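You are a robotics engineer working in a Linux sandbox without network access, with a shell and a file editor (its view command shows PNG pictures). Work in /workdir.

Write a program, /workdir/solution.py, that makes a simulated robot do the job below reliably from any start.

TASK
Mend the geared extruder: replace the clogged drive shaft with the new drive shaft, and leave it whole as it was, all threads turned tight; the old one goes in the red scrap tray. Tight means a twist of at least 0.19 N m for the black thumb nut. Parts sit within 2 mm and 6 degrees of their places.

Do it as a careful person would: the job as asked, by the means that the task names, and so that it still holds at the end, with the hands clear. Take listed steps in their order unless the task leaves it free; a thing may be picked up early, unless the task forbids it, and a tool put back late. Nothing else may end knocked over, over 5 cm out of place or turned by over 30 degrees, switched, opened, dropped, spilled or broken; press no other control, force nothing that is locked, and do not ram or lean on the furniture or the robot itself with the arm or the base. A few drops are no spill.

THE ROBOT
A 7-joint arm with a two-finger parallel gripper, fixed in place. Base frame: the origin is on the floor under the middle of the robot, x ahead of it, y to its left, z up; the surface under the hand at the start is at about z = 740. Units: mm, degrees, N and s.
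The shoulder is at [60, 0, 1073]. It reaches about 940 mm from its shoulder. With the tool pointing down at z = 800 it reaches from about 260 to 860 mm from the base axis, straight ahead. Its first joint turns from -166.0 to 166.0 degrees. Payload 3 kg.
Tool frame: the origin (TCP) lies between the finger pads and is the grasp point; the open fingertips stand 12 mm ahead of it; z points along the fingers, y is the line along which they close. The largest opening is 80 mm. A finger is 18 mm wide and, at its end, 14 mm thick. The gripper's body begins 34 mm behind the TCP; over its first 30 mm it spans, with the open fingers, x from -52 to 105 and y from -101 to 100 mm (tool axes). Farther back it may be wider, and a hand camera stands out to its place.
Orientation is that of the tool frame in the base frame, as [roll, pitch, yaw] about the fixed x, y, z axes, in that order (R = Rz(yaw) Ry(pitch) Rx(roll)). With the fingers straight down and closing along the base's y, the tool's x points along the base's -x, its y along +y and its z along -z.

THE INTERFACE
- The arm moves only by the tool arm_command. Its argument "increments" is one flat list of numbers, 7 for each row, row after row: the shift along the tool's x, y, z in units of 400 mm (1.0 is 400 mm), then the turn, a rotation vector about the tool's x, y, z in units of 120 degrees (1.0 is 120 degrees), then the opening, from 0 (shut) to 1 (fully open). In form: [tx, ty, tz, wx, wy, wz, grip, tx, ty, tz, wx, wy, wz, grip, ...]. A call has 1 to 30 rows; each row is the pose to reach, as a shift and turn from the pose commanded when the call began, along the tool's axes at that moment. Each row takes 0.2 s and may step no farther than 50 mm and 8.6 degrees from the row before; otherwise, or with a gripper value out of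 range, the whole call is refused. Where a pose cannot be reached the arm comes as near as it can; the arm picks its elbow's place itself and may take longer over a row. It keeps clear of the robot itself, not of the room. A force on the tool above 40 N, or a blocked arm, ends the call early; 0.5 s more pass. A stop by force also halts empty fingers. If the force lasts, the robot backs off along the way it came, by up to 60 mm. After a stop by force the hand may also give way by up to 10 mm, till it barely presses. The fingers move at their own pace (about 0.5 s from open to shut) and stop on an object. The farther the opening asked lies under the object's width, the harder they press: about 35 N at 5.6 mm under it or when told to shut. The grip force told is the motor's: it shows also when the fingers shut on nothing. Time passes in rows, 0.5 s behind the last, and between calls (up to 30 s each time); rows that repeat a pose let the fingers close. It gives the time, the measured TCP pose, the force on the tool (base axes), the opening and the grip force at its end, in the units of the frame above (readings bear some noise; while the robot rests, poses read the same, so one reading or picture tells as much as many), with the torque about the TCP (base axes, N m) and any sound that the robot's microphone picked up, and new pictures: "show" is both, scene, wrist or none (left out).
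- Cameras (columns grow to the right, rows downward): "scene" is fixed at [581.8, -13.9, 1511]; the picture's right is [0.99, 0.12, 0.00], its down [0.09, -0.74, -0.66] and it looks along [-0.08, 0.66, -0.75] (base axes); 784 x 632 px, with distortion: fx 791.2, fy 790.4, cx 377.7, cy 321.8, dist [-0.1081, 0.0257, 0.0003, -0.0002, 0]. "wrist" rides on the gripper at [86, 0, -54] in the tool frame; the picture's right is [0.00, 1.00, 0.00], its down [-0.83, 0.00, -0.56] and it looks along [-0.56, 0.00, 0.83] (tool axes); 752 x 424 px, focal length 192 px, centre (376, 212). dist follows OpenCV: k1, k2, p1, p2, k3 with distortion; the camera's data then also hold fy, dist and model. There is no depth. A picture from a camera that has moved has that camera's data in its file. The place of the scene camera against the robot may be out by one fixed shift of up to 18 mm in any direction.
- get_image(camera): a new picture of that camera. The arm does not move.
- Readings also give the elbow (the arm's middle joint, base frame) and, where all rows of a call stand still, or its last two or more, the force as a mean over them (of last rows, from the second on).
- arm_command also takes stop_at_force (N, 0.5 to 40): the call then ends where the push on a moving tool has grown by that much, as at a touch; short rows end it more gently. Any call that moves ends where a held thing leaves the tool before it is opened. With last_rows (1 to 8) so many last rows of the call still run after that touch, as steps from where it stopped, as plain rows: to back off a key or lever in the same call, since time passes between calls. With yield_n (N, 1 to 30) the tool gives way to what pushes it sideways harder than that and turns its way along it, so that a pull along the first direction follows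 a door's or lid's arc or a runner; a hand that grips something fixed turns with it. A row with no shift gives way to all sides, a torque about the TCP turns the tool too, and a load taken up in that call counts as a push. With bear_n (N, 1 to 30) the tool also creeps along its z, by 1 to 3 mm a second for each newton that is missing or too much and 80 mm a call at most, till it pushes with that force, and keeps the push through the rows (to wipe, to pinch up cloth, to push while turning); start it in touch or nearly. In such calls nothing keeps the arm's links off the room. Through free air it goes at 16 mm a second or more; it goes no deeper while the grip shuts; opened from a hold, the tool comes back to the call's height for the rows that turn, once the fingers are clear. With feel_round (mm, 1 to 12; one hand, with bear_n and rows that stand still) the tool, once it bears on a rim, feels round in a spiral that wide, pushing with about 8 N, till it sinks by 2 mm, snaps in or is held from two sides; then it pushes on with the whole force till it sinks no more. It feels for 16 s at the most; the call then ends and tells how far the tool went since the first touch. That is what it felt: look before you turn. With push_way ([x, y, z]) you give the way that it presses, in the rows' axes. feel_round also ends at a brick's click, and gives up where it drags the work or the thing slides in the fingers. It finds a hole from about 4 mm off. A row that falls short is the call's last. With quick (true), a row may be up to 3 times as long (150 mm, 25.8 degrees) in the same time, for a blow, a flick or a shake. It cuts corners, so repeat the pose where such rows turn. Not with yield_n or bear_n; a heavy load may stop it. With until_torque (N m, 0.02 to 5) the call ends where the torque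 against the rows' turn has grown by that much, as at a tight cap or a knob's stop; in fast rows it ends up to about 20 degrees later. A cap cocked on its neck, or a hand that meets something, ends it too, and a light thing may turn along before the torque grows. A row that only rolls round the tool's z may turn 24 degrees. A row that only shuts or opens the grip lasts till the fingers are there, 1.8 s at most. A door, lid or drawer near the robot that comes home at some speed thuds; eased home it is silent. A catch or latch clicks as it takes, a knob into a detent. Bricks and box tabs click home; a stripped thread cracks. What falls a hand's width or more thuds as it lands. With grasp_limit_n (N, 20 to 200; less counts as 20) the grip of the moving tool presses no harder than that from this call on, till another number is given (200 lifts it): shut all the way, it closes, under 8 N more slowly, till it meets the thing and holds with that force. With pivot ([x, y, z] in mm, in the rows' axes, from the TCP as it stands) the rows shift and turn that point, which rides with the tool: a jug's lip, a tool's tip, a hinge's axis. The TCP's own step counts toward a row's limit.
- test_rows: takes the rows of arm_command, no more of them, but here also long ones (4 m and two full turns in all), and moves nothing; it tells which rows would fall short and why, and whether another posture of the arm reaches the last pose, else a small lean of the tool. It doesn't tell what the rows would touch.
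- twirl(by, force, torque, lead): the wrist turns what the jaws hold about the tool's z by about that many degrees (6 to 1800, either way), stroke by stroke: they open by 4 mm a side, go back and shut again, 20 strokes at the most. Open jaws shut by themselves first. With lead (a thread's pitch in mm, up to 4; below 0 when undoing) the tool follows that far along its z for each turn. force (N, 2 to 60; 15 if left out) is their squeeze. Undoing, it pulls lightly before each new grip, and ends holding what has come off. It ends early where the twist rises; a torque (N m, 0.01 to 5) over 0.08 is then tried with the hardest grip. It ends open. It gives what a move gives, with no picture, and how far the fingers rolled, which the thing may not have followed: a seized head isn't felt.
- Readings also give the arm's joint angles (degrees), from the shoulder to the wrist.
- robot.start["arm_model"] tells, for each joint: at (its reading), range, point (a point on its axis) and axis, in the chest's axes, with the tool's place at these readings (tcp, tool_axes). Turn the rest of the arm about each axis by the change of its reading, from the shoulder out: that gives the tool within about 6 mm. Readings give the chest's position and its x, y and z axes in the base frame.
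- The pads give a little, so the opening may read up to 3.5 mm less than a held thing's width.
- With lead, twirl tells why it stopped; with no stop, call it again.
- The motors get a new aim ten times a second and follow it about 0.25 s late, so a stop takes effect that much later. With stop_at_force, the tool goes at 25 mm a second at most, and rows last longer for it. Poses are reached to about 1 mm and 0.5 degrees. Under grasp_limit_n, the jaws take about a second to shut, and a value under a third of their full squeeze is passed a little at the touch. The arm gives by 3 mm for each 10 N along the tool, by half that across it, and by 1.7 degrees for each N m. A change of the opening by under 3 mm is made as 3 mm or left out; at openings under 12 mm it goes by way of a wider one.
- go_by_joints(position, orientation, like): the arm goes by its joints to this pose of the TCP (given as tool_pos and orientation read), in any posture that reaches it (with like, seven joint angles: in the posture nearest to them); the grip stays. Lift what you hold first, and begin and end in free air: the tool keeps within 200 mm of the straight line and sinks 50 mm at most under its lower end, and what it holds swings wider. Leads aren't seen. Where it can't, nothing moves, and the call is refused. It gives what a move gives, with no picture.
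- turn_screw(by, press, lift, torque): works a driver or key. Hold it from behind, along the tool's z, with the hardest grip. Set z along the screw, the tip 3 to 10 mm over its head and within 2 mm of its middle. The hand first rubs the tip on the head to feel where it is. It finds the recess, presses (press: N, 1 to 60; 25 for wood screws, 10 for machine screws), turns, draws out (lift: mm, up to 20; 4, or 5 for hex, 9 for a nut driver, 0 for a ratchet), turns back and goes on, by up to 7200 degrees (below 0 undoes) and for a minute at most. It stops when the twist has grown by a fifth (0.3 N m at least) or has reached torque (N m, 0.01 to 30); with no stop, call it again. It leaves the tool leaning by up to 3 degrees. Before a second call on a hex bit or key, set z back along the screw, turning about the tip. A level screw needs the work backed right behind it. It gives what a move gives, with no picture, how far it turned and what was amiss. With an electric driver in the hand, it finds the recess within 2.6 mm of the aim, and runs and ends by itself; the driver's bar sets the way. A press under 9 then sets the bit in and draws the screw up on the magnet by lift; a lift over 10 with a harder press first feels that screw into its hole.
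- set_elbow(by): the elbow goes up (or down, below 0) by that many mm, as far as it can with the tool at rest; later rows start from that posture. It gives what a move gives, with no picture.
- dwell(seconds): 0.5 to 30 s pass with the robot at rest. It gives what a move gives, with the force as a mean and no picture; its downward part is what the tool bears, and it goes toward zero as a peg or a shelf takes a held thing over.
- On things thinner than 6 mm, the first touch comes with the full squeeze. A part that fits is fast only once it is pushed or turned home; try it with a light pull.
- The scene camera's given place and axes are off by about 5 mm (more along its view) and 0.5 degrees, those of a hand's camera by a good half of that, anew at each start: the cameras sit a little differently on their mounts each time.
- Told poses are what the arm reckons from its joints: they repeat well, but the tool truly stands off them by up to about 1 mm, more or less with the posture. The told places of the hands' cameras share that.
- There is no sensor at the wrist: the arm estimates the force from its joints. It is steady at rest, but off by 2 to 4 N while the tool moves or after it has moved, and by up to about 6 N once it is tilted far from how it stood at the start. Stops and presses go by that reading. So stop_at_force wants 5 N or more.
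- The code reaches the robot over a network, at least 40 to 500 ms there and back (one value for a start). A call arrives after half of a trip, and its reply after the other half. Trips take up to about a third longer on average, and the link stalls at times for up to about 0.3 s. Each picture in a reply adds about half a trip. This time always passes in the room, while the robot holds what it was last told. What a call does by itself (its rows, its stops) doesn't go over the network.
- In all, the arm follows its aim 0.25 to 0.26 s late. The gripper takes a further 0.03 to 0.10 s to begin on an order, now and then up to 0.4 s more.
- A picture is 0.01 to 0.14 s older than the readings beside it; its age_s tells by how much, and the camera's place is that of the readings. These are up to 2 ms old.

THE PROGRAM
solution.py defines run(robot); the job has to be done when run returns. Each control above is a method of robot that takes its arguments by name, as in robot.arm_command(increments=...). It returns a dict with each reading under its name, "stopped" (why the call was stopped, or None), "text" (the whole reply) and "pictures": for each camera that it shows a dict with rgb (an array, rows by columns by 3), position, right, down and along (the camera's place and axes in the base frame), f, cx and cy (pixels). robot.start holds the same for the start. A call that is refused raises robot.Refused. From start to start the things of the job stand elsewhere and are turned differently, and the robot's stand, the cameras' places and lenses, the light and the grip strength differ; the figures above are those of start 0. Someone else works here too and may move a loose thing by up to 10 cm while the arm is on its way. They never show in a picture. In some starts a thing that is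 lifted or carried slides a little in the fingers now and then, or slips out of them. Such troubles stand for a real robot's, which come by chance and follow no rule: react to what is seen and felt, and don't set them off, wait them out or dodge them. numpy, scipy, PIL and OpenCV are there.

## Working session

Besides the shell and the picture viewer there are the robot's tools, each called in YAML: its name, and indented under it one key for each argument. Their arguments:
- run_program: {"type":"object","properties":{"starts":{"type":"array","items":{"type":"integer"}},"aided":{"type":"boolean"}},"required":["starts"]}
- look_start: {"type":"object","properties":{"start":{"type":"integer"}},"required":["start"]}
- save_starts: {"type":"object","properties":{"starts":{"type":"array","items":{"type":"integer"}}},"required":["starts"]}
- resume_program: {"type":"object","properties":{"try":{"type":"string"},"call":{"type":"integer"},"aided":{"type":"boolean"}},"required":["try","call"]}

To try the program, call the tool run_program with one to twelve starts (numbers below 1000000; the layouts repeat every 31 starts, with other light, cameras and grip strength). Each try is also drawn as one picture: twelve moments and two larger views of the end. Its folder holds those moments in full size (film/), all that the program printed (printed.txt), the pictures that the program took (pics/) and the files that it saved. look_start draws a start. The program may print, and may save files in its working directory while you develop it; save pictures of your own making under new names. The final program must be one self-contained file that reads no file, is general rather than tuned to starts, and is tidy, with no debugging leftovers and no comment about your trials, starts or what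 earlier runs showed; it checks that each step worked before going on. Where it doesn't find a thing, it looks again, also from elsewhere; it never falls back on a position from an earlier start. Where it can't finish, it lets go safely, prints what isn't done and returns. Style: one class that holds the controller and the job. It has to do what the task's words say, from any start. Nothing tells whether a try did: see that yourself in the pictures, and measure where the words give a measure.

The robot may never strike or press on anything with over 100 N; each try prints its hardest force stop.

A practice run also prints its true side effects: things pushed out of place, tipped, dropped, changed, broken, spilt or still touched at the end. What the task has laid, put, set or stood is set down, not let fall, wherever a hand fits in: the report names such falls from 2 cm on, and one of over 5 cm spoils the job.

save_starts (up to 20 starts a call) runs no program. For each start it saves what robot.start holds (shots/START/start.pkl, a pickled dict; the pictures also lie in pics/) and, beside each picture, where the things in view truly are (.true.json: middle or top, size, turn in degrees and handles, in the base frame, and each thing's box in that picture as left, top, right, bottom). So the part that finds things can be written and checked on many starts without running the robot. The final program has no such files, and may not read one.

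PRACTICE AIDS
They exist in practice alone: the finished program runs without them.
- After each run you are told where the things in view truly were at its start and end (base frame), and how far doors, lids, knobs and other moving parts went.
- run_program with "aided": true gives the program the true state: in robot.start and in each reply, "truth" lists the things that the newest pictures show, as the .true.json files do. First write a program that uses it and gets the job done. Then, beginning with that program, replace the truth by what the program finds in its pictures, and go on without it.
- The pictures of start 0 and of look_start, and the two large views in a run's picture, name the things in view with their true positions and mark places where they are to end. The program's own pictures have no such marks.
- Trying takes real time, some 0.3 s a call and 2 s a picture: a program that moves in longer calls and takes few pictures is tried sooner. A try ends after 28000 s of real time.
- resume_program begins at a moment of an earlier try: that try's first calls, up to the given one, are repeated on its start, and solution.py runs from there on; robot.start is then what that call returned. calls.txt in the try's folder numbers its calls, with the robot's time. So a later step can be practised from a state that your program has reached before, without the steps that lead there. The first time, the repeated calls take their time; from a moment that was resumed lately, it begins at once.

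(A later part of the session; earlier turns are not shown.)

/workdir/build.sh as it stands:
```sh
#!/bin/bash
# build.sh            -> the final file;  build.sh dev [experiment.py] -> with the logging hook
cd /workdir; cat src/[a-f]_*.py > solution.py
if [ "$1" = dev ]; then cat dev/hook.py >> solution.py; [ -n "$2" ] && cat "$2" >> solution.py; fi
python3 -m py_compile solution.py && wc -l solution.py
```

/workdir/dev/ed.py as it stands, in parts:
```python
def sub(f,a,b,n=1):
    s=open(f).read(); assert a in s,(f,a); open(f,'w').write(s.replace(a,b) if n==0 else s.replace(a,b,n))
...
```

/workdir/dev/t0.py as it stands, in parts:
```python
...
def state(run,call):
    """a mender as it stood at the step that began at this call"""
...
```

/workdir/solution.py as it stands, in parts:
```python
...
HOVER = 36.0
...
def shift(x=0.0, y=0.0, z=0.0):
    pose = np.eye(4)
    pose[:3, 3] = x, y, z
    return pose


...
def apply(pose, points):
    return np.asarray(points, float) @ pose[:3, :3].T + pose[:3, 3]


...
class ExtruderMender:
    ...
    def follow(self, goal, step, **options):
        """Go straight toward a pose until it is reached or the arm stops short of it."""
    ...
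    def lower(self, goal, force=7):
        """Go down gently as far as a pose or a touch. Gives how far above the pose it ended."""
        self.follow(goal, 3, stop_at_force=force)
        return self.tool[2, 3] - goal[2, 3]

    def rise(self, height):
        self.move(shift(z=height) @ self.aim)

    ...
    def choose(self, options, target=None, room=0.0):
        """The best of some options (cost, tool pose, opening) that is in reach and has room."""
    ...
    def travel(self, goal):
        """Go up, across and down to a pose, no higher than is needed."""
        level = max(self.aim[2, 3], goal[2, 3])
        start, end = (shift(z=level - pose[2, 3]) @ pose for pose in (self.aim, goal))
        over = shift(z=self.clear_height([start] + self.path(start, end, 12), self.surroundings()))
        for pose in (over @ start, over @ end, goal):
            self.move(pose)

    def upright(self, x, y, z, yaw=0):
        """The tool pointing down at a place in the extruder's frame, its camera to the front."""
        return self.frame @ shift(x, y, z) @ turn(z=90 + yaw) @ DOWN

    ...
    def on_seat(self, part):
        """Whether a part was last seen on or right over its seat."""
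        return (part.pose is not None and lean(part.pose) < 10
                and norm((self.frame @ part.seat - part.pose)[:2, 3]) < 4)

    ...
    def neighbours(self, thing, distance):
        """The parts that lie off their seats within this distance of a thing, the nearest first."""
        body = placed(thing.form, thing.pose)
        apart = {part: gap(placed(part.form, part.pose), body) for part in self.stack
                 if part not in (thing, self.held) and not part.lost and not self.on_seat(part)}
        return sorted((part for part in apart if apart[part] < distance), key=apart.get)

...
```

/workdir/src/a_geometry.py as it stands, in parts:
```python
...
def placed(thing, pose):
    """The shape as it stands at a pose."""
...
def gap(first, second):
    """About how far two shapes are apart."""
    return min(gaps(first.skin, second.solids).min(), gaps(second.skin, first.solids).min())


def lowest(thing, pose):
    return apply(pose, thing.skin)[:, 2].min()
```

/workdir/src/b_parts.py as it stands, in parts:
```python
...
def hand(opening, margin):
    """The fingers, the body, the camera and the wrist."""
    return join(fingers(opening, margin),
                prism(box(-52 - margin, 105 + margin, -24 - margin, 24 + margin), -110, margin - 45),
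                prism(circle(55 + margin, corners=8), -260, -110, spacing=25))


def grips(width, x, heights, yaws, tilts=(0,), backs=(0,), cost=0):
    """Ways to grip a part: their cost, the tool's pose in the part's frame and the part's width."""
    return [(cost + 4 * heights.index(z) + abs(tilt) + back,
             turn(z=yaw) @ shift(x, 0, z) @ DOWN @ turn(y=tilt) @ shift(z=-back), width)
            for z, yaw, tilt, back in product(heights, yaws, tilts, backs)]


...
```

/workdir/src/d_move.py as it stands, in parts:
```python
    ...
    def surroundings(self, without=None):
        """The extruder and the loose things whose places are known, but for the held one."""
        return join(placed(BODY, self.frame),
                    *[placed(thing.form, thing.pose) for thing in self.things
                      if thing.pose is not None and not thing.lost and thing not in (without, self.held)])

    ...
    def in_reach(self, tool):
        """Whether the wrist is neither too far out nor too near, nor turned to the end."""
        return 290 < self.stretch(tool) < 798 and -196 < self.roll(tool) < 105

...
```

```bash
cd /workdir; cat src/e_*.py src/f_*.py
```

```text
    # ------------------------------------------------------------ finding things

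    def spot_extruder(self, view):
        """Look for the whole extruder anywhere in reach. Gives its frame, or None."""
        cells = grid(np.arange(-900, 960, 4), np.arange(-900, 900, 4), [TABLE_HEIGHT])
        cells = cells[np.abs(norm((cells - self.shoulder)[:, :2], axis=1) - 600) < 300]
        found = self.search(WHOLE, [turn(z=yaw) for yaw in range(0, 360, 8)], cells, [view], [], 2)
        fits = [self.fit(WHOLE, pose, [view], [], (8, 8, 8, 1, 1, 4), reaches=(6, 4, 2.5, 1.5))
                for pose in found[:6]]
        score, pose = max(fits, key=lambda item: item[0], default=(0, None))
        if score < 0.3:
            return None
        # Only the base plate tells the front from the back.
        score, pose = max((self.fit(BODY, way, [view], placed(WHOLE, way).solids, (1, 1, 0, 0, 0, 0.5))
                           for way in (pose, pose @ turn(z=180))), key=lambda item: item[0])
        return shift(*pose[:2, 3], TABLE_HEIGHT) @ turn(z=bearing(pose[:2, 0])) if score > 0.3 else None

    def find_extruder(self):
        """Find the extruder with the scene camera, or else by looking round with the hand's."""
        self.frame = self.spot_extruder(self.view(self.robot.start["pictures"]["scene"]))
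        first = self.azimuth(self.tool)
        azimuths = sorted(range(-120, 121, 40), key=lambda azimuth: abs(azimuth - first))
        for azimuth, camera in product(azimuths, ("wrist", "scene")):
            if self.frame is not None:
                return
            self.swing_to(self.outward(azimuth, 520, TABLE_HEIGHT + 310))
            self.frame = self.spot_extruder(self.look(camera))
        raise RuntimeError("the extruder isn't to be seen")

    def measure_extruder(self):
        """Fix the extruder's frame and the wrist camera's mount from several views and a touch."""
        reach = norm((self.frame[:3, 3] - self.shoulder)[:2])
        self.swing_to(self.outward(self.azimuth(self.frame), reach - 170, TABLE_HEIGHT + 260))
        self.rise(-70)
        views = [self.look()]
        near = grid(np.arange(-45, 45, 2.5), np.arange(-45, 45, 2.5))
        found = self.search(WHOLE, [self.frame @ turn(z=yaw) for yaw in (-3, 0, 3)], near, views, [], 1.5)
        if not found:
            raise RuntimeError("the hand's camera doesn't see the extruder")
        self.frame = self.fit(WHOLE, found[0], views, [], (5, 5, 0, 0, 0, 3))[1]
        for place in ((20, 0, 125, -85), (-20, 0, 125, 85), (0, 20, 125)):
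            self.move(self.upright(*place))
            views.append(self.look())
        self.frame = self.fit(WHOLE, self.frame, views, [], (5, 5, 0, 0, 0, 3, 3, 3, 10, 0.5, 0.5, 0.5),
                              reaches=(10, 6, 4, 2.5))[1]
        self.jaws = 36
        self.move(self.upright(0, 0, 110))
        on_disc = self.upright(0, 0, 79.4)
        self.frame = shift(z=self.lower(shift(z=-15) @ on_disc) - 15) @ self.frame
        if not self.stopped:
            raise RuntimeError("the fingers don't feel the big gear")
        self.rise(HOVER)
        score, self.frame = self.fit(WHOLE, self.frame, views, [], (3, 3, 0, 0, 0, 2, 3, 3, 10, 0.5, 0.5, 0.5),
                                     reaches=(6, 4, 2.5, 1.5))
        if score < 0.4:
            raise RuntimeError("the pictures of the extruder don't agree")
        for part in (self.gear, *self.nuts, self.cover, self.old):
            part.pose = self.frame @ part.seat
        self.find_card(views[1:])
        for thing in (self.tray, self.new):
            score, pose = self.spot(thing, views[1:])
            thing.pose, thing.lost = pose if score > 0.3 else None, score < 0.75

    def find_card(self, views):
        """Find the instruction card, if one stands behind the extruder."""
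        behind = grid(range(-150, 151, 10), range(90, 280, 3)) @ self.frame[:3, :3].T
        others = self.surroundings().solids
        found = self.search(CARD, [self.frame @ turn(z=yaw) for yaw in range(-12, 13, 2)],
                            behind, views[-1:], others, 2)
        score, pose = max((self.fit(CARD, pose, views, others, (10, 5, 0, 0, 0, 2), reaches=(6, 4, 2.5))
                           for pose in found[:6]), key=lambda item: item[0])
        self.card.pose = pose if score > 0.1 else None

    def best_fit(self, thing, poses, views):
        """Refine some guesses of a thing's pose. Gives the best one's score, about 1 if it is
        as good as usual, and the pose. A thing that stands upright stays so, at its height.
        """
        others, fits = self.surroundings(thing).solids, []
        for pose in poses:
            give = 0 if lean(pose) < 0.5 else 4 if len(views) > 1 else 0.5
            slack = (2 + give / 2, 2 + give / 2, give, 2 * give, 2 * give, 4 + give)
            middle = shift(*apply(pose, thing.form.skin.mean(0)))
            score, pose = self.fit(thing.form, pose, views, others, slack, middle, (6, 4, 2.5, 1.5)[give < 1:])
            if self.plausible(thing, [pose], 1):
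                coloured = self.tinted(thing.form, pose, np.zeros((1, 3)), views).all()
                fits.append((score / thing.clarity / (1 if coloured else 2), pose))
        return max(fits, key=lambda item: item[0], default=(0, None))

    def confirm(self, thing, *views):
        """Whether a thing is within a few mm of where it was thought to be; refines its pose."""
        yaws = range(-16, 15, 4) if thing.period else [0]
        found = self.search(thing.form, [thing.pose @ turn(z=yaw) for yaw in yaws],
                            grid(range(-7, 8), range(-7, 8)), views, self.surroundings(thing).solids, 1)
        score, pose = self.best_fit(thing, [thing.pose] + found[:3], views)
        thing.lost = score < 0.3
        if not thing.lost:
            thing.pose = pose
        return not thing.lost

    def on_seat(self, part):
        """Whether a part was last seen on or right over its seat."""
        return (part.pose is not None and lean(part.pose) < 10
                and norm((self.frame @ part.seat - part.pose)[:2, 3]) < 4)

    def is_askew(self, part):
        """Whether a part was last seen other than upright on the table or on its seat."""
        return part.pose is not None and (
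            lean(part.pose) > 3 or not self.on_seat(part) and part.pose[2, 3] > self.frame[2, 3] + 3)

    def cells(self, views, radius, step, heights):
        """Places on and over the bench, this near to where the hand stood for some pictures."""
        cells = apply(self.frame, grid(np.arange(*BENCH[:2], step), np.arange(*BENCH[2:], step), heights))
        return cells[norm(cells[:, :2] - views[-1].tool[:2, 3], axis=1) < radius]

    def plausible(self, thing, poses, count):
        """The first so many distinct poses at which a thing isn't sunk in the table or in another."""
        skin, others, kept = thing.form.skin, self.surroundings(thing).solids, []
        axis = [(0, 0, 0), (0, 0, 40)]
        for pose in poses:
            if (len(kept) < count and lowest(thing.form, pose) > self.frame[2, 3] - 7
                    and np.median(gaps(apply(pose, (skin + skin.mean(0)) / 2), others)) > 0
                    and all(norm(apply(pose - other, axis)) > 9 or thing.period > 30 for other in kept)):
                kept.append(pose)
        return kept

    def spot(self, thing, views):
        """The score and pose of the best match of a thing that rests on the table or on its seat."""
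        turns = [turn(z=yaw) for yaw in range(0, thing.period or 1, 6)]
        poses = turns + [turn(z=yaw) @ rest for rest in thing.rests for yaw in range(0, 360, 8)]
        others = self.surroundings(thing).solids
        found = self.search(thing.form, poses, self.cells(views, 300, 2.5, [0]), views, others, 1.5)
        found = self.plausible(thing, found, 8)
        for height in thing.perches:
            poses = [self.frame @ shift(z=height) @ thing.seat @ pose for pose in turns]
            poses = self.search(thing.form, poses, np.zeros((1, 3)), views, others, 1.5) + poses
            found += self.plausible(thing, poses, 2)
        return self.best_fit(thing, found, views)

    def spot_fallen(self, part, views):
        """The score and pose of the best match of a part that lies anyhow and at any height."""
        coloured = part.form.spots[part.form.spots[:, 7] > 0]
        radius, step = (150, 4) if len(coloured) else (80, 5)
        cells, poses = self.cells(views, radius, step, np.arange(0, 90, step)), part.tumbles
        if len(coloured):
            # Whatever the part's attitude, one of its colours shows near the middle of its spots.
            cloud = join(*[spots(channel, grid(*[(-4, 4)] * 3)) for channel in set(coloured[:, 6])])
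            cells = cells[self.tinted(cloud, shift(), cells, views, 0.2)]
            poses = [pose @ shift(*-coloured[:, :3].mean(0)) for pose in poses]
        found = self.search(part.form, poses, cells, views, self.surroundings(part).solids, 2)
        return self.best_fit(part, self.plausible(part, found, 12), views)

    def survey(self, x, y):
        """Three pictures of a place on the bench, each from another side."""
        views = []
        for yaw in (70, -70, 0):
            stands = product(range(-90, 181, 30), (130, 160), (0, -20, 20), (0, -15))
            self.travel(self.choose([
                (abs(back) / 3 + abs(more), self.upright(x, y - back, z, yaw + more) @ turn(y=tilt), self.jaws)
                for back, z, more, tilt in stands])[0])
            views.append(self.look())
        return views

    def seek(self, thing):
        """Look for a thing from above: where it last was, then all round the extruder."""
        places = [(0, -100), (0, 110), (-170, -80), (170, -80), (-170, 90), (170, 90), (0, -240)]
        if thing.pose is not None:
            places.insert(0, (inv(self.frame) @ thing.pose)[:2, 3])
        if not self.held:
            self.jaws = 60
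        for place in places:
            views = self.survey(*place)
            score, pose = self.spot(thing, views)
            if score < 0.8:
                other_score, other_pose = self.spot_fallen(thing, views)
                if other_score > score + 0.05:
                    score, pose = other_score, other_pose
            if score > 0.62:
                break
        else:
            raise RuntimeError(f"the {thing.name} isn't to be seen")
        if thing.period and thing.pose is not None:
            turned = bearing((inv(pose) @ thing.pose)[:2, 0])
            pose = pose @ turn(z=thing.period * round(turned / thing.period))
        thing.pose, thing.lost = pose, False
        for other in self.neighbours(thing, 15):
            self.confirm(other, *views)

    def neighbours(self, thing, distance):
        """The parts that lie off their seats within this distance of a thing, the nearest first."""
        body = placed(thing.form, thing.pose)
        apart = {part: gap(placed(part.form, part.pose), body) for part in self.stack
                 if part not in (thing, self.held) and not part.lost and not self.on_seat(part)}
        return sorted((part for part in apart if apart[part] < distance), key=apart.get)

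    def check_grip(self):
        """See how the held part sits in the fingers: it may have slid or turned between them."""
        part, view = self.held, self.look()
        offsets = grid(range(-4, 5), [0], range(-8, 21)) @ self.tool[:3, :3].T
        turned = [self.tool @ turn(y=pitch) @ inv(self.grip) @ turn(z=yaw) for pitch in range(-24, 25, 4)
                  for yaw in (range(0, 30, 6) if part.form is NUT else [0])]
        guesses = [part.pose] + self.search(part.form, turned, offsets, [view], [], 1)[:4]
        slack = (0.5, 0.2, 2, 0.3, 2, 3 if 0 < part.period < 180 else 0)
        fits = [self.fit(part.form, pose, [view], [], slack, self.tool) for pose in guesses]
        score, pose = max(fits, key=lambda item: item[0] + 0.04 * (item is fits[0])
                          - 0.03 * abs((inv(self.tool) @ item[1] @ self.grip)[0, 3]))
        moved = norm(apply(pose, part.form.skin) - apply(part.pose, part.form.skin), axis=1).max()
        if score > 0.25 and (part.period or moved > 2):
            part.pose, self.grip = pose, inv(pose) @ self.tool

    # ------------------------------------------------------------ handling a part

    def approach(self, thing, goal):
        """Hover over a tool pose that is planned from a thing's place, and see that it is there.

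        Gives the pose, corrected by what is seen.
        """
        before = thing.pose
        self.travel(shift(z=HOVER) @ goal)
        if not self.confirm(thing, self.look()):
            raise InterruptedError(f"the {thing.name} isn't where it was last seen")
        moved = (thing.pose - before)[:3, 3]
        goal = shift(*moved) @ goal if thing.period < 180 else thing.pose @ inv(before) @ goal
        self.move(shift(z=HOVER) @ goal)
        return goal

    def reach_for(self, part):
        """Bring the open fingers round a part. Gives how they will hold it."""
        options, level = [], part.pose
        if lean(level) > 3 and part is not self.cover:
            level = level @ turn(z=bearing(level[2, :2]))
        for cost, hold, width in part.holds:
            tool = level @ hold
            cost += sum(30 * (tool[:3, 1] @ line) ** 8 for line in self.failed_grips)
            options.append((cost, tool, width + SPARE_OPENING))
        try:
            goal, self.jaws = self.choose(options, part)
        except InterruptedError:
            self.crowding = [] if self.on_seat(part) else self.neighbours(part, 40)[:1]
            raise
        self.width = self.jaws - SPARE_OPENING
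        goal = self.approach(part, goal)
        if self.lower(goal) > 3:
            self.give_up_grip(f"the fingers met something over the {part.name}")
        x, _, z = (inv(goal) @ self.tool)[:3, 3]
        return inv(part.pose) @ goal @ shift(x, 0, z)

    def give_up_grip(self, why):
        """Back away from a part. The next grip will come from another side."""
        self.failed_grips.append(self.tool[:3, 1])
        self.release()
        raise InterruptedError(why)

    def pick(self, part):
        """Grip a part, unless it is held already. A nut on its stud is unscrewed first."""
        if self.held:
            return
        grip = self.reach_for(part)
        off = (inv(self.frame) @ part.pose - part.seat)[:3, 3]
        if norm(off) < 1.5:
            part.seat[:3, 3] += off
        if part.form is NUT and self.on_seat(part):
            self.unscrew(part)
        self.set_jaws(0)
        if abs(self.opening - self.width + 1) > 2.5:
            self.give_up_grip(f"the fingers didn't close on the {part.name}")
        self.held, self.grip, self.failed_grips = part, grip, []
        part.pose, part.home = self.tool @ inv(grip), False

    def unscrew(self, nut):
        for _ in range(6):
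            self.order("twirl", by=-1800, force=30, lead=-1)
            if "come off" in self.stopped or "hold nothing" in self.stopped:
                return
        raise RuntimeError(f"the {nut.name} doesn't come off")

    def put_down(self, goal):
        """From over a tool pose, lower the held part until it stands, and let go of it."""
        part, pose = self.held, goal @ inv(self.grip)
        self.check_grip()
        self.move(shift(z=HOVER) @ pose @ self.grip)
        self.rise(15 - HOVER)
        if self.lower(shift(z=-6) @ pose @ self.grip) > 22:
            self.rise(HOVER)
            raise InterruptedError(f"the {part.name} met something on its way down")
        self.release()
        part.pose, part.lost = pose, lean(pose) > 3

    def park(self, part):
        """Set a part on a clear spot in front of the extruder.

        Where the hand can't lean enough to stand it upright, a shaft is laid flat, across the
        arm so that it can be gripped either way round, and anything else is tipped as far as it goes.
        """
        room, self.crowding = 50 if part in self.crowding else 28, []
        self.pick(part)
        heading = bearing((inv(self.frame) @ part.pose)[:2, 0])
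        tilt = bearing([-self.grip[2, 2], self.grip[2, 0]])
        tilt = tilt - np.copysign(90, tilt) if part.rests else np.clip(tilt, -26, 55)
        tipped = turn(z=bearing(self.grip[:2, 1]) - 90) @ DOWN @ turn(y=tilt) @ inv(self.grip)
        tipped[:3, 3] = 0
        opening, options = self.width + SPARE_OPENING, []
        for pose, fall in ((shift(), 3), (tipped, 8)):
            under = lowest(part.form, pose)
            under -= np.clip(under - lowest(hand(round(opening), 2), pose @ self.grip) + 0.1, 0, fall)
            for place, yaw in product(grid(range(-180, 181, 20), range(-240, -89, 15)), range(0, 360, 30)):
                tool = self.frame @ shift(*place - under * UP) @ turn(z=heading + yaw) @ pose @ self.grip
                cost = norm(place[:2] - part.berth) / 3
                if pose is tipped:
                    cost += 300 + 2 * abs(wrap(self.roll(tool) - 90, 180)) * bool(part.rests)
                options.append((cost, tool, opening))
        goal, _ = self.choose(options, room=room)
        self.travel(shift(z=HOVER) @ goal)
        self.put_down(goal)

    def ways_into_tray(self):
        """Tool poses that bring the held shaft onto the tray's floor, the flatter the better."""
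        square = turn(z=90 - bearing(self.grip[:2, 1]))
        options = []
        for slant, way, spin in product((90, 75, 60, 45, 35, 0), (70, 90, 110, 250, 270, 290), (0, 180)):
            pose = turn(z=way) @ shift(x=-32 * bool(slant)) @ turn(y=slant) @ turn(z=spin) @ square
            pose = shift(z=4 - apply(pose, OLD_SHAFT.skin)[:, 2].min()) @ pose
            tool = self.tray.pose @ pose @ self.grip
            if lean(tool @ DOWN) < 47:
                options.append((90 - slant + abs(wrap(way - 90, 180)) / 4, tool, self.width + SPARE_OPENING))
        return options

    def is_scrapped(self):
        """Whether the old shaft was last seen with its hob and its middle in the tray."""
        if self.tray.lost or self.old.lost or self.old is self.held:
            return False
        ends = apply(inv(self.tray.pose) @ self.old.pose, [(0, 0, 10), (0, 0, 38)])
        return (np.abs(ends[:, :2]) < (38, 57)).all() and ends[0, 2] < 22

    def scrap(self, shaft):
        """Lay the shaft in the tray, and see where it has come to rest."""
        self.pick(shaft)
        self.put_down(self.approach(self.tray, self.choose(self.ways_into_tray())[0]))
        self.seek(shaft)

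    def present(self, part, height):
        """Bring a part over its seat, the way round it was. Gives its pose at this height."""
        self.pick(part)
        seat = self.frame @ shift(z=height) @ part.seat
        goal, _ = self.choose([(abs(wrap(yaw)) * (part.period > 90), seat @ turn(z=yaw) @ self.grip,
                                self.width + SPARE_OPENING) for yaw in range(0, 360, part.period or 15)])
        self.travel(shift(z=self.clear_height([goal], self.surroundings())) @ goal)
        return goal @ inv(self.grip)

    def slide_on(self, pose, depth, sure):
        """From this depth above a pose, lower the held part. True if it came as near as is sure."""
        self.move(shift(z=depth) @ pose @ self.grip)
        return self.lower(shift(z=-4) @ pose @ self.grip) - 4 < sure

    def insert(self, part, height, depth, sure):
        """Put a part on or into its seat. Where it catches, lift it a little and try it nearby."""
        pose = self.present(part, height)
        nudges = [(0, 0, 0), (0, 0, 0.7), (0, 0, -0.7)]
        nudges += [(x, y, 0) for x, y in (*circle(1.2, corners=6), *circle(2.6, corners=10))]
        for x, y, yaw in nudges:
            self.check_grip()
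            nudged = shift(x, y) @ pose @ turn(z=yaw)
            self.move(shift(z=part.pose[2, 3] - pose[2, 3]) @ nudged @ self.grip)
            if self.slide_on(nudged, depth + 5, sure):
                return
            self.rise(4)
            depth = part.pose[2, 3] - pose[2, 3] - 5
        raise InterruptedError(f"the {part.name} doesn't go to its seat")

    def check_seat(self, part, view, height=0):
        """See that a part sits at this height over its seat."""
        seat = self.frame @ shift(z=height) @ part.seat
        part.pose = seat @ turn(z=bearing((inv(seat) @ part.pose)[:2, 0]))
        return self.confirm(part, view) and norm((part.pose - seat)[:2, 3]) < 2.5

    def leave_seated(self, part, height=0):
        """Let go of the held part and see that it sits where it should. Gives the picture."""
        self.release()
        view = self.look()
        if not self.check_seat(part, view, height):
            raise InterruptedError(f"the {part.name} doesn't sit right")
        part.home = not height
        return view

    def fit_shaft(self, shaft):
        self.insert(shaft, 0, 10, 4.5)
        self.leave_seated(shaft)

    def fit_cover(self, cover):
        """Put the cover over the shaft and the studs, and see that the shaft stands out of it."""
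        self.insert(cover, 0, 39, 4)
        view = self.leave_seated(cover)
        rod = spots(GREEN, grid([0], [0], (82, 83, 84, 85)))
        self.new.home = not self.tinted(rod, self.frame, np.zeros((1, 3)), [view]).any()

    def fit_nut(self, nut):
        self.insert(nut, 6, 5, 2.5)
        self.leave_seated(nut, 6)

    def fit_gear(self, gear):
        """Find the turn at which the gear takes the shaft's hexagon, then mesh it with the pinion."""
        pose = self.present(gear, 0)
        yaws = (0, 8.6, 17.1, 25.7, -25.7, -17.1, -8.6)
        for (x, y), yaw in product(((0, 0), (0, 0), *circle(1.3, corners=5)), yaws):
            if not yaw:
                self.check_grip()
            if self.slide_on(shift(x, y, 19) @ pose @ turn(z=yaw), 14, 3):
                break
            self.rise(pose[2, 3] + 34 - gear.pose[2, 3])
        else:
            raise RuntimeError("the big gear doesn't go onto the shaft")
        if not any(self.slide_on(shift(x, y) @ pose @ turn(z=yaw), 14, 4) for yaw in (0, 2.3, -2.3, 4.6, -4.6)):
            raise RuntimeError("the big gear doesn't mesh")
        self.leave_seated(gear)

    def wrench(self, nut):
        """One slow stroke with the hardest grip. Gives how far the nut is seen to have followed."""
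        self.reach_for(nut)
        before = nut.pose
        poses = [self.aim @ turn(z=1.5 * row) for row in range(30)]
        self.jaws = 0
        self.order("arm_command", poses[-1], increments=self.rows(poses), until_torque=2 * TIGHT_TWIST)
        self.release()
        if not self.check_seat(nut, self.look()):
            raise InterruptedError(f"the {nut.name} hasn't come down onto the cover")
        return abs(wrap(bearing((inv(before) @ nut.pose)[:2, 0]), nut.period))

    def tighten(self, nut):
        """Run a nut down its stud, then wrench it until even the hardest grip leaves it standing."""
        self.reach_for(nut)
        for _ in range(6):
            self.order("twirl", by=1800, force=30, lead=1, torque=TIGHT_TWIST)
            if "torque asked for" in self.stopped:
                break
        self.rise(HOVER)
        if not self.check_seat(nut, self.look()):
            raise InterruptedError(f"the {nut.name} hasn't come down onto the cover")
        nut.home = any(self.wrench(nut) < 7 and stroke > 0 for stroke in range(5))

    # ------------------------------------------------------------ the job

    def steps(self):
        """What is still to be done, with how and to which thing, by where things were last seen."""
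        missing = list(dropwhile(lambda part: part.home, self.stack))
        astray = self.crowding + [part for part in missing if part is self.held or self.is_askew(part)]
        steps = [("set aside", self.park, part) for part in astray]
        steps += [("take off", self.park, part) for part in missing[:0:-1]
                  if self.on_seat(part) and part not in astray]
        if not self.is_scrapped():
            steps.append(("scrap", self.scrap, self.old))
        fits = {self.new: self.fit_shaft, self.cover: self.fit_cover, self.gear: self.fit_gear}
        for part in missing:
            if part in fits or part is not missing[0] or not self.on_seat(part):
                steps.append(("fit", fits.get(part, self.fit_nut), part))
            if part in self.nuts:
                steps.append(("tighten", self.tighten, part))
        steps.sort(key=lambda step: step[2] is not self.held)
        return [("find", self.seek, thing) for thing in self.things if thing.lost] + steps

    def attempt(self, step, thing):
        """Do a step. After a mishap its thing has to be looked for, unless it is still held."""
        try:
            step(thing)
        except InterruptedError as mishap:
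            print(f"Mishap: {mishap}.")
            thing.lost = thing is not self.held
            thing.mishaps += 1
            if thing.mishaps > 7:
                raise RuntimeError(f"too many mishaps with the {thing.name}") from mishap

    def withdraw(self):
        """Set down what is still held and take the hand away."""
        if self.held:
            with suppress(InterruptedError, RuntimeError):
                self.park(self.held)
        with suppress(InterruptedError):
            if self.held:
                self.lower(shift(z=-150) @ self.tool)
                self.release()
        with suppress(InterruptedError):
            self.rise(max(0, TABLE_HEIGHT + 200 - self.tool[2, 3]))

    def run(self):
        undone = "all of the job"
        try:
            self.find_extruder()
            self.measure_extruder()
            for _ in range(70):
                steps = self.steps()
                if not steps:
                    print("The extruder is mended.")
                    break
                undone = "; ".join(f"{what} the {part.name}" for what, _, part in steps)
                self.attempt(*steps[0][1:])
            else:
                raise RuntimeError("the steps get no further")
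        except (InterruptedError, RuntimeError, self.robot.Refused) as trouble:
            print(f"Giving up: {trouble}. Not done: {undone}.")
        self.withdraw()


def run(robot):
    ExtruderMender(robot).run()
```

```bash
cd /workdir; cat dev/t28.py dev/t0.py dev/hook.py dev/drop.py dev/lg dev/ed.py
```

```text
exec(open('/workdir/dev/t0.py').read())
ims=[]
for run in sys.argv[1:]:
    log=open(f'/workdir/runs/{run}/log.txt').read(); call=int(re.findall(r'(\d+) t\d+ STEP',log)[-1])
    m,V,part=state(run,call); others=m.surroundings(part); out=[]
    print(run,part.name,{t.name[:5]:(apply(inv(m.frame),t.pose[:3,3]).round().tolist(),round(bearing((inv(m.frame)@t.pose)[:2,0])),round(lean(t.pose))) for t in m.things[:-1]})
    level=part.pose@turn(z=bearing(part.pose[2,:2])) if lean(part.pose)>3 and part is not m.cover else part.pose
    for c,h,w in part.holds:
        T=level@h; H=hand(round(w+14),0)
        if lean(T@DOWN)<55 and m.in_reach(T): out.append((round(float(gap(placed(H,T),others)),1),round(float(lowest(H,T)-740),1),int(c),round(lean(T@DOWN))))
    print('  ',len(out),sorted(out,key=lambda o:-min(o[:2]))[:4])
    S=np.full((330,480,3),255,'u1')
    for k,f in enumerate([placed(BODY,m.frame)]+[placed(t.form,t.pose) for t in m.things[:-1]]):
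        for p in apply(inv(m.frame),f.skin): cv2.circle(S,(int(p[0]+220),int(90-p[1])),1,(255,0,0) if k and m.things[k-1] is part else (0,0,0),-1)
    ims.append(S)
sheet(ims,W=960)
import pickle,json,glob,time,sys,re
exec(''.join(open(f).read() for f in sorted(glob.glob('/workdir/src/[a-f]_*.py'))))
np.set_printoptions(suppress=True,precision=2,linewidth=170)
class Fake:
    class Refused(Exception): pass
def records(run):
    f=open(f'/workdir/runs/{run}/rec.pkl','rb'); out=[]
    while True:
        try: out.append(pickle.load(f))
        except EOFError: return out
def setup(run):
    """a mender with the frame and mount of that try, and its wrist views by call number"""
    rec=records(run); r=Fake(); r.start=rec[0][2]; m=ExtruderMender(r); views={}
    log=open(f'/workdir/runs/{run}/log.txt').read(); k=re.search(r'FRAME \[(.*?)\] (\S+) \[(.*?)\]',log)
    if k: m.frame=shift(*map(float,k[1].split()))@turn(z=float(k[2])); m.mount=np.array(k[3].split(),float)
    for i,(name,kw,o) in enumerate(rec):
        if isinstance(o,str) or name=='test_rows': continue
        if name=='get_image':
            if 'wrist' in o['pictures']:
                v=views[i]=m.view(o['pictures']['wrist'],m.tool); v.truth=o.get('truth'); v.opening=m.opening
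        else: m.note(o)
    return m,views
def truth(m,v,key):
    return [(apply(inv(m.frame),t.get('centre',t.get('top'))).round(1),round(wrap(t['yaw']-bearing(m.frame[:2,0]))),t.get('tilt')) for t in v.truth if key in t['name']]
def draw(s,items,view,scale=4,pad=15,others=(),dots=True):
    pts=[(s.project(view,s.outline(t,T,view,others,2)[0])) for t,T in items]; A=np.vstack(pts)
    if not len(A): return np.zeros((9,9,3),'u1')
    lo=np.maximum(A.min(0).astype(int)-pad,0); hi=np.minimum(A.max(0).astype(int)+pad,view.rgb.shape[1::-1])
    im=cv2.resize((255*(view.rgb[lo[1]:hi[1],lo[0]:hi[0]].clip(0,255)/255)**.6).astype('u1'),None,fx=scale,fy=scale,interpolation=cv2.INTER_CUBIC)
    if dots:
      for p in (A-lo+.5)*scale-.5: cv2.circle(im,tuple(np.rint(p).astype(int)),1,(255,0,255),-1)
    return im
def sheet(ims,out='/tmp/a.png',W=1400):
    rows=[];row=[];w=0
    for im in ims:
        im=im[:,:W]
        if w+im.shape[1]>W and row: rows.append(row);row=[];w=0
        row.append(im);w+=im.shape[1]
    rows.append(row); R=[]
    for row in rows:
        h=max(i.shape[0] for i in row); r=np.hstack([cv2.copyMakeBorder(i,0,h-i.shape[0],0,0,0) for i in row]); R.append(cv2.copyMakeBorder(r,0,0,0,W-r.shape[1],0))
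    cv2.imwrite(out,np.vstack(R)[...,::-1])
def state(run,call):
    """a mender as it stood at the step that began at this call"""
    m,V=setup(run); f=open(f'/workdir/runs/{run}/state.pkl','rb')
    while True:
        n,name,m.frame,m.grip,m.width,held,things=pickle.load(f)
        if n>=call: break
    for t,(t.pose,t.lost,t.home) in zip(m.things,things): pass
    by={t.name:t for t in m.things}; m.held=by.get(held)
    o=[o for k,_,o in records(run)[:n+1] if k not in('get_image','test_rows') and not isinstance(o,str)][-1]; h=m.held; m.held=None; m.note(o); m.held=h; m.aim=m.tool
    return m,V,by[name]


# ---- development only
import pickle, time, traceback, sys, re
class Rec:
    def __init__(s, robot):
        s.r = robot; s.start = robot.start; s.Refused = robot.Refused; s.n = 0; s.truth = {}; s.t = 0
        s.log = open('log.txt', 'w'); s.f = open('rec.pkl', 'wb'); pickle.dump(('start', {}, robot.start), s.f); s.see(robot.start)
    def see(s, o):
        s.t = o.get('time_s', s.t)
        if o.get('truth'): s.truth = o['truth']
    def say(s, *a): print(f'{s.n} t{s.t:.0f}', *a, file=s.log, flush=True)
    def __getattr__(s, name):
        def call(**kw):
            s.n += 1
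            try: o = getattr(s.r, name)(**kw)
            except s.Refused as e:
                pickle.dump((name, kw, str(e)), s.f); s.say(name, 'REFUSED', str(e)[:200]); raise
            pickle.dump((name, kw, o), s.f); s.f.flush(); s.see(o)
            if name == 'test_rows': s.say(name, o['text'][:300])
            elif name != 'get_image':
                m = s.m; p = np.array(o['tool_pos']); p = apply(inv(m.frame), p) if m.frame is not None else p
                s.say('  ', sys._getframe(3).f_code.co_name + '>' + sys._getframe(2).f_code.co_name, name[:5], p.round(1), 'q7', o['joint angles'][6], 'F', o['contact_force'], 'op', o['opening'],
                      re.sub('stopped in (row \\d+): the force on the tool changed.*', r'TOUCH', o['stopped'] or '')[:60], [l[-70:] for l in o['text'].split('\n') if l.startswith(('out of', 'fingers rolled', 'sound', 'heard', 'felt'))] or '')
            return o
        return call
def _wrap():
    C = ExtruderMender
    def rel(s, T): 
        L = inv(s.frame) @ T; return f'{L[:3,3].round(1)} yaw {bearing(L[:2,0]):.1f} lean {lean(L):.1f}'
    def true(s, th):
        key = {'big': 'big white', 'lef': 'thumb nut', 'rig': 'thumb nut', 'bea': 'cover', 'clo': 'clogged', 'new': 'new drive', 'scr': 'tray'}[th.name[:3]]
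        h = {'big': 12.5, 'lef': 7.5, 'rig': 7.5, 'bea': 5, 'clo': 34.5, 'new': 34.5, 'scr': 27}[th.name[:3]]
        c = [t for t in s.robot.truth if key in t['name']]
        if not c or th.pose is None: return ''
        me = apply(th.pose, [0, 0, h]); t = min(c, key=lambda t: norm(me - t.get('centre', t.get('top'))))
        return f"err {((me - t.get('centre', t.get('top'))) @ s.frame[:3,:3]).round(1)} true yaw {wrap(t['yaw'] - bearing(s.frame[:2,0])):.0f} tilt {t.get('tilt')}"
    fit, adopt, grip, carry, meas = C.fit, C.best_fit, C.check_grip, C.attempt, C.measure_extruder
    def fit2(s, *a, **k):
        r = fit(s, *a, **k); s.sc.append(round(float(r[0]), 2)); return r
    def adopt2(s, th, *a):
        s.sc = []; r = adopt(s, th, *a)
        s.robot.say(sys._getframe(1).f_code.co_name.upper(), th.name, s.sc, *((rel(s, r[1]), true(s, SimpleNamespace(name=th.name, pose=r[1]))) if r[1] is not None else ())); return r
    def grip2(s):
        s.sc = []; g = s.grip; grip(s); d = inv(s.grip) @ g
        s.robot.say('GRIP', s.held.name, s.sc, 'moved', d[:3, 3].round(1), rotvec(d).round(1), true(s, s.held))
    def carry2(s, d, p):
        s.robot.say('STEP', d.__name__, p.name); pickle.dump((s.robot.n, p.name, s.frame, s.grip, s.width, s.held and s.held.name, [(t.pose, t.lost, t.home) for t in s.things]), open('state.pkl', 'ab')); return carry(s, d, p)
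    def meas2(s):
        meas(s); s.robot.say('FRAME', s.frame[:3, 3].round(2), round(bearing(s.frame[:2, 0]), 2), s.mount.round(2), 'CARD', rel(s, s.card.pose) if s.card.pose is not None else None)
    C.fit, C.best_fit, C.check_grip, C.attempt, C.measure_extruder, C.sc = fit2, adopt2, grip2, carry2, meas2, []
_wrap()
def run(robot):
    np.set_printoptions(suppress=True)
    r = Rec(robot)
    import builtins
    globals()['print'] = lambda *a, **k: (builtins.print(*a, **k), k or r.say('SAY', *a))
    if 'arm_model' not in r.start: r.start = {**r.start, 'arm_model': {'point': [[60.3, 0, 0]]}}
    r.m = ExtruderMender(r)
    try: EXPERIMENT(r.m, r) if 'EXPERIMENT' in globals() else r.m.run()
    except Exception: print(traceback.format_exc()[-900:])
    print('t', r.t, 'calls', r.n, 'cpu', round(time.process_time()))


# ---- development only: lets carried parts fall, to practise the recovery
DROP = SimpleNamespace(left=None, rng=None, chance=1.0, most=99, names=None, done=[], span=(10, 220))
def _drops():
    C = ExtruderMender; follow, pick = C.follow, C.pick
    def pick2(s, part):
        fresh = not s.held; pick(s, part)
        if DROP.rng is None: DROP.rng = np.random.default_rng(int(abs(s.robot.start['pictures']['scene']['position'][0]) * 1000) % 99991)
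        if fresh:
            key = (part.name, s.on_seat(part))
            go = DROP.rng.random() < DROP.chance and len(DROP.done) < DROP.most and key not in DROP.done and (DROP.names is None or any(n in part.name for n in DROP.names))
            DROP.left = DROP.rng.uniform(*DROP.span) if go else None; DROP.key = key
    def follow2(s, goal, step, **options):
        if not s.held or DROP.left is None or options: return follow(s, goal, step, **options)
        length = norm(goal[:3, 3] - s.aim[:3, 3])
        if length < DROP.left:
            DROP.left -= length; return follow(s, goal, step, **options)
        poses = s.path(s.aim, goal, step); k = min(int(len(poses) * DROP.left / length), 24)
        poses = (poses + poses[-1:] * 3)[:k + 4]; rows = np.reshape(s.rows(poses), (-1, 7)); rows[k + 1:, 6] = (s.width + 5) / 80
        part = s.held; DROP.left = None; DROP.done.append(DROP.key)
        s.robot.say('DROP', part.name, (inv(s.frame) @ poses[k] @ inv(s.grip))[:3, 3].round())
        s.held = None; s.order('arm_command', poses[-1], increments=rows.ravel().tolist()); s.held = part
        s.set_jaws(0)
        s.held = None; raise InterruptedError('no fall')
    C.follow, C.pick = follow2, pick2
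_drops()
#!/bin/bash
grep -v "move>follow\|move>follow2\|follow2>follow [^T]*$\|set_jaws" /workdir/runs/$1/log.txt | sed 's/ arm_c//; s/  */ /g; s/lower>follow/low/; s/drive shaft/shaft/; s/thumb nut/nut/; s/the twist at the wrist rose to the torque asked for/TORQUE/; s/fingers rolled/rolled/' | cut -c1-${2:-160}
def sub(f,a,b,n=1):
    s=open(f).read(); assert a in s,(f,a); open(f,'w').write(s.replace(a,b) if n==0 else s.replace(a,b,n))
def between(f,a,b,new):
    s=open(f).read(); i=s.index(a); j=s.index(b,i) if b else len(s); open(f,'w').write(s[:i]+new+s[j:])
A,B,C,D,E,F=['/workdir/src/'+x+'.py' for x in('a_geometry','b_parts','c_see','d_move','e_find','f_job')]
H='/workdir/dev/hook.py'
```

```bash
cd /workdir; OMP_NUM_THREADS=1 python3 dev/t28.py 047_start35 047_start36 047_start39
```

```text
047_start35 bearing cover {'new d': ([0.0, -0.0, 16.0], 28, 0), 'beari': ([13.0, -84.0, 0.0], -4, 0), 'left ': ([-125.0, -77.0, 0.0], 74, 0), 'right': ([147.0, -98.0, 0.0], -68, 0), 'big g': ([-0.0, -210.0, 0.0], 0, 0), 'clogg': ([147.0, 44.0, 12.0], -21, 87), 'scrap': ([154.0, 21.0, 0.0], -162, 0)}
   450 [(2.8, -2.9, 28, 12), (2.8, -2.9, 48, 12), (2.8, -2.9, 58, 12), (1.1, -2.9, 58, 12)]
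047_start36 bearing cover {'new d': ([-0.0, 0.0, 16.0], 0, 0), 'beari': ([-0.0, -73.0, 0.0], -2, 0), 'left ': ([-140.0, -120.0, 0.0], 79, 0), 'right': ([140.0, -120.0, 0.0], 20, 0), 'big g': ([-0.0, -210.0, 0.0], 0, 0), 'clogg': ([205.0, 41.0, 13.0], -162, 88), 'scrap': ([205.0, 17.0, 0.0], 0, 0)}
   450 [(0.4, -3.0, 28, 12), (-2.3, -3.0, 28, 12), (-2.3, -3.0, 48, 12), (0.4, -3.0, 48, 12)]
047_start39 bearing cover {'new d': ([0.0, -1.0, 16.0], -1, 0), 'beari': ([0.0, -83.0, 0.0], -1, 0), 'left ': ([-141.0, -113.0, 0.0], 7, 0), 'right': ([140.0, -105.0, 0.0], 11, 0), 'big g': ([-0.0, -210.0, 0.0], 0, 0), 'clogg': ([204.0, 36.0, 13.0], -155, 87), 'scrap': ([205.0, 17.0, 0.0], -180, 0)}
   450 [(1.2, -2.7, 28, 12), (-1.0, -2.7, 28, 12), (-1.0, -2.7, 48, 12), (1.2, -2.7, 48, 12)]
```

View /tmp/a.png

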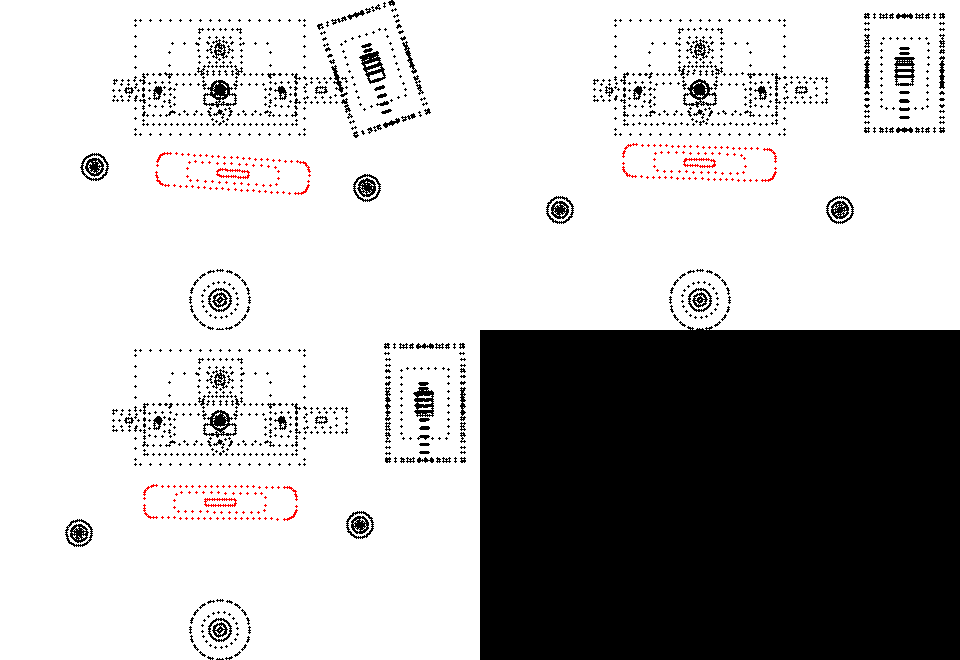

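```bash
cd /workdir; cat > dev/t29.py <<'EOF'
exec(open('/workdir/dev/t0.py').read())
for run in sys.argv[1:]:
    log=open(f'/workdir/runs/{run}/log.txt').read(); call=int(re.findall(r'(\d+) t\d+ STEP',log)[-1])
    m,V,part=state(run,call); others=m.surroundings(part); out=[]
    for x,yaw,tilt,z in product((-66,-62,-58,-50,50,58,62,66),(0,180),(-45,-30,-15,0,15,30,40,50,60),(13,14,15,16)):
        (c,h,w),=grips(32,x,(z,),(yaw,),(tilt,))
        T=part.pose@h; H=hand(46,0)
        if m.in_reach(T): out.append((round(float(gap(placed(H,T),others)),1),round(float(lowest(H,T)-740),1),x,yaw,tilt,z))
    print(run,len(out),[o for o in sorted(out,key=lambda o:-o[0]) if 0<o[1]<1.1 and o[0]>-1][:14])
EOF
OMP_NUM_THREADS=1 python3 dev/t29.py 047_start35 047_start36 047_start39; dev/lg 047_start36 | grep -n "DROP\|SAY\|STEP" | tail -30
```

```text
047_start35 576 []
047_start36 576 []
047_start39 576 [(-0.9, 0.2, 66, 180, 40, 15)]
27:65 t481 STEP park bearing cover
29:72 t498 DROP bearing cover [ 0. -68. 101.]
30:74 t502 SAY Mishap: the bearing cover slipped out of the fingers.
31:74 t502 STEP seek bearing cover
33:81 t518 STEP scrap clogged shaft
40:106 t564 STEP fit_shaft new shaft
45:122 t597 STEP fit_cover bearing cover
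46:122 t597 SAY Mishap: no pose of the hand is both in reach and clear.
47:122 t597 STEP seek bearing cover
49:129 t612 STEP park left nut
53:143 t640 STEP fit_cover bearing cover
54:143 t640 SAY Mishap: no pose of the hand is both in reach and clear.
55:143 t640 STEP seek bearing cover
57:150 t655 STEP park right nut
61:164 t683 STEP fit_cover bearing cover
62:164 t683 SAY Mishap: no pose of the hand is both in reach and clear.
63:164 t683 STEP seek bearing cover
65:171 t698 STEP fit_cover bearing cover
66:171 t698 SAY Mishap: no pose of the hand is both in reach and clear.
67:171 t698 STEP seek bearing cover
69:177 t718 STEP fit_cover bearing cover
70:177 t718 SAY Mishap: no pose of the hand is both in reach and clear.
71:177 t718 STEP seek bearing cover
73:183 t738 STEP fit_cover bearing cover
74:183 t738 SAY Mishap: no pose of the hand is both in reach and clear.
75:183 t738 STEP seek bearing cover
77:189 t757 STEP fit_cover bearing cover
78:189 t757 SAY Mishap: no pose of the hand is both in reach and clear.
79:189 t757 SAY Giving up: too many mishaps with the bearing cover. Not done: fit the bearing cover; fit the left nut; tighten the left thumb nut; fit the right th
80:190 t766 SAY t 765.8 calls 190 cpu 103
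```

```bash
cd /workdir; tail -2 solution.py; cd dev; python3 - <<'EOF'
from ed import *
sub(F,'''            self.crowding = [] if self.on_seat(part) else self.neighbours(part, 40)[:1]
            raise
''','''            if not self.on_seat(part):
                self.make_room(part)
            raise
''')
sub(F,'''    def give_up_grip(self, why):''','''    def make_room(self, part):
        """For a part that can't be gripped: have its neighbour set aside, or else put
        the fingertips on it and draw it away from the extruder.
        """
        self.crowding = self.neighbours(part, 30)[:1]
        skin = apply(inv(self.frame) @ part.pose, part.form.skin)
        middle = skin.mean(0)[:2]
        away = middle - np.clip(middle, (-84, -44), (84, 69))
        if self.crowding or not away.any():
            return
        goal, self.jaws = self.choose([(0, self.upright(*middle, skin[:, 2].max() + 12, yaw), 0)
                                       for yaw in range(0, 360, 15)], part)
        self.travel(shift(z=HOVER) @ goal)
        self.lower(shift(z=-10) @ goal)
        self.follow(shift(*self.frame[:3, :2] @ away * 45 / norm(away)) @ self.aim, 2, bear_n=8)
        self.rise(HOVER)

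    def give_up_grip(self, why):''')
EOF
cd ..; tail -1 solution.py > /tmp/last; (cat dev/drop.py /tmp/last) > /tmp/x.py; ./build.sh dev /tmp/x.py
```

```text
_drops()
DROP.names=['nut','gear','cover']; DROP.most=4; DROP.chance=.6; DROP.span=(60,170)
1358 solution.py
```

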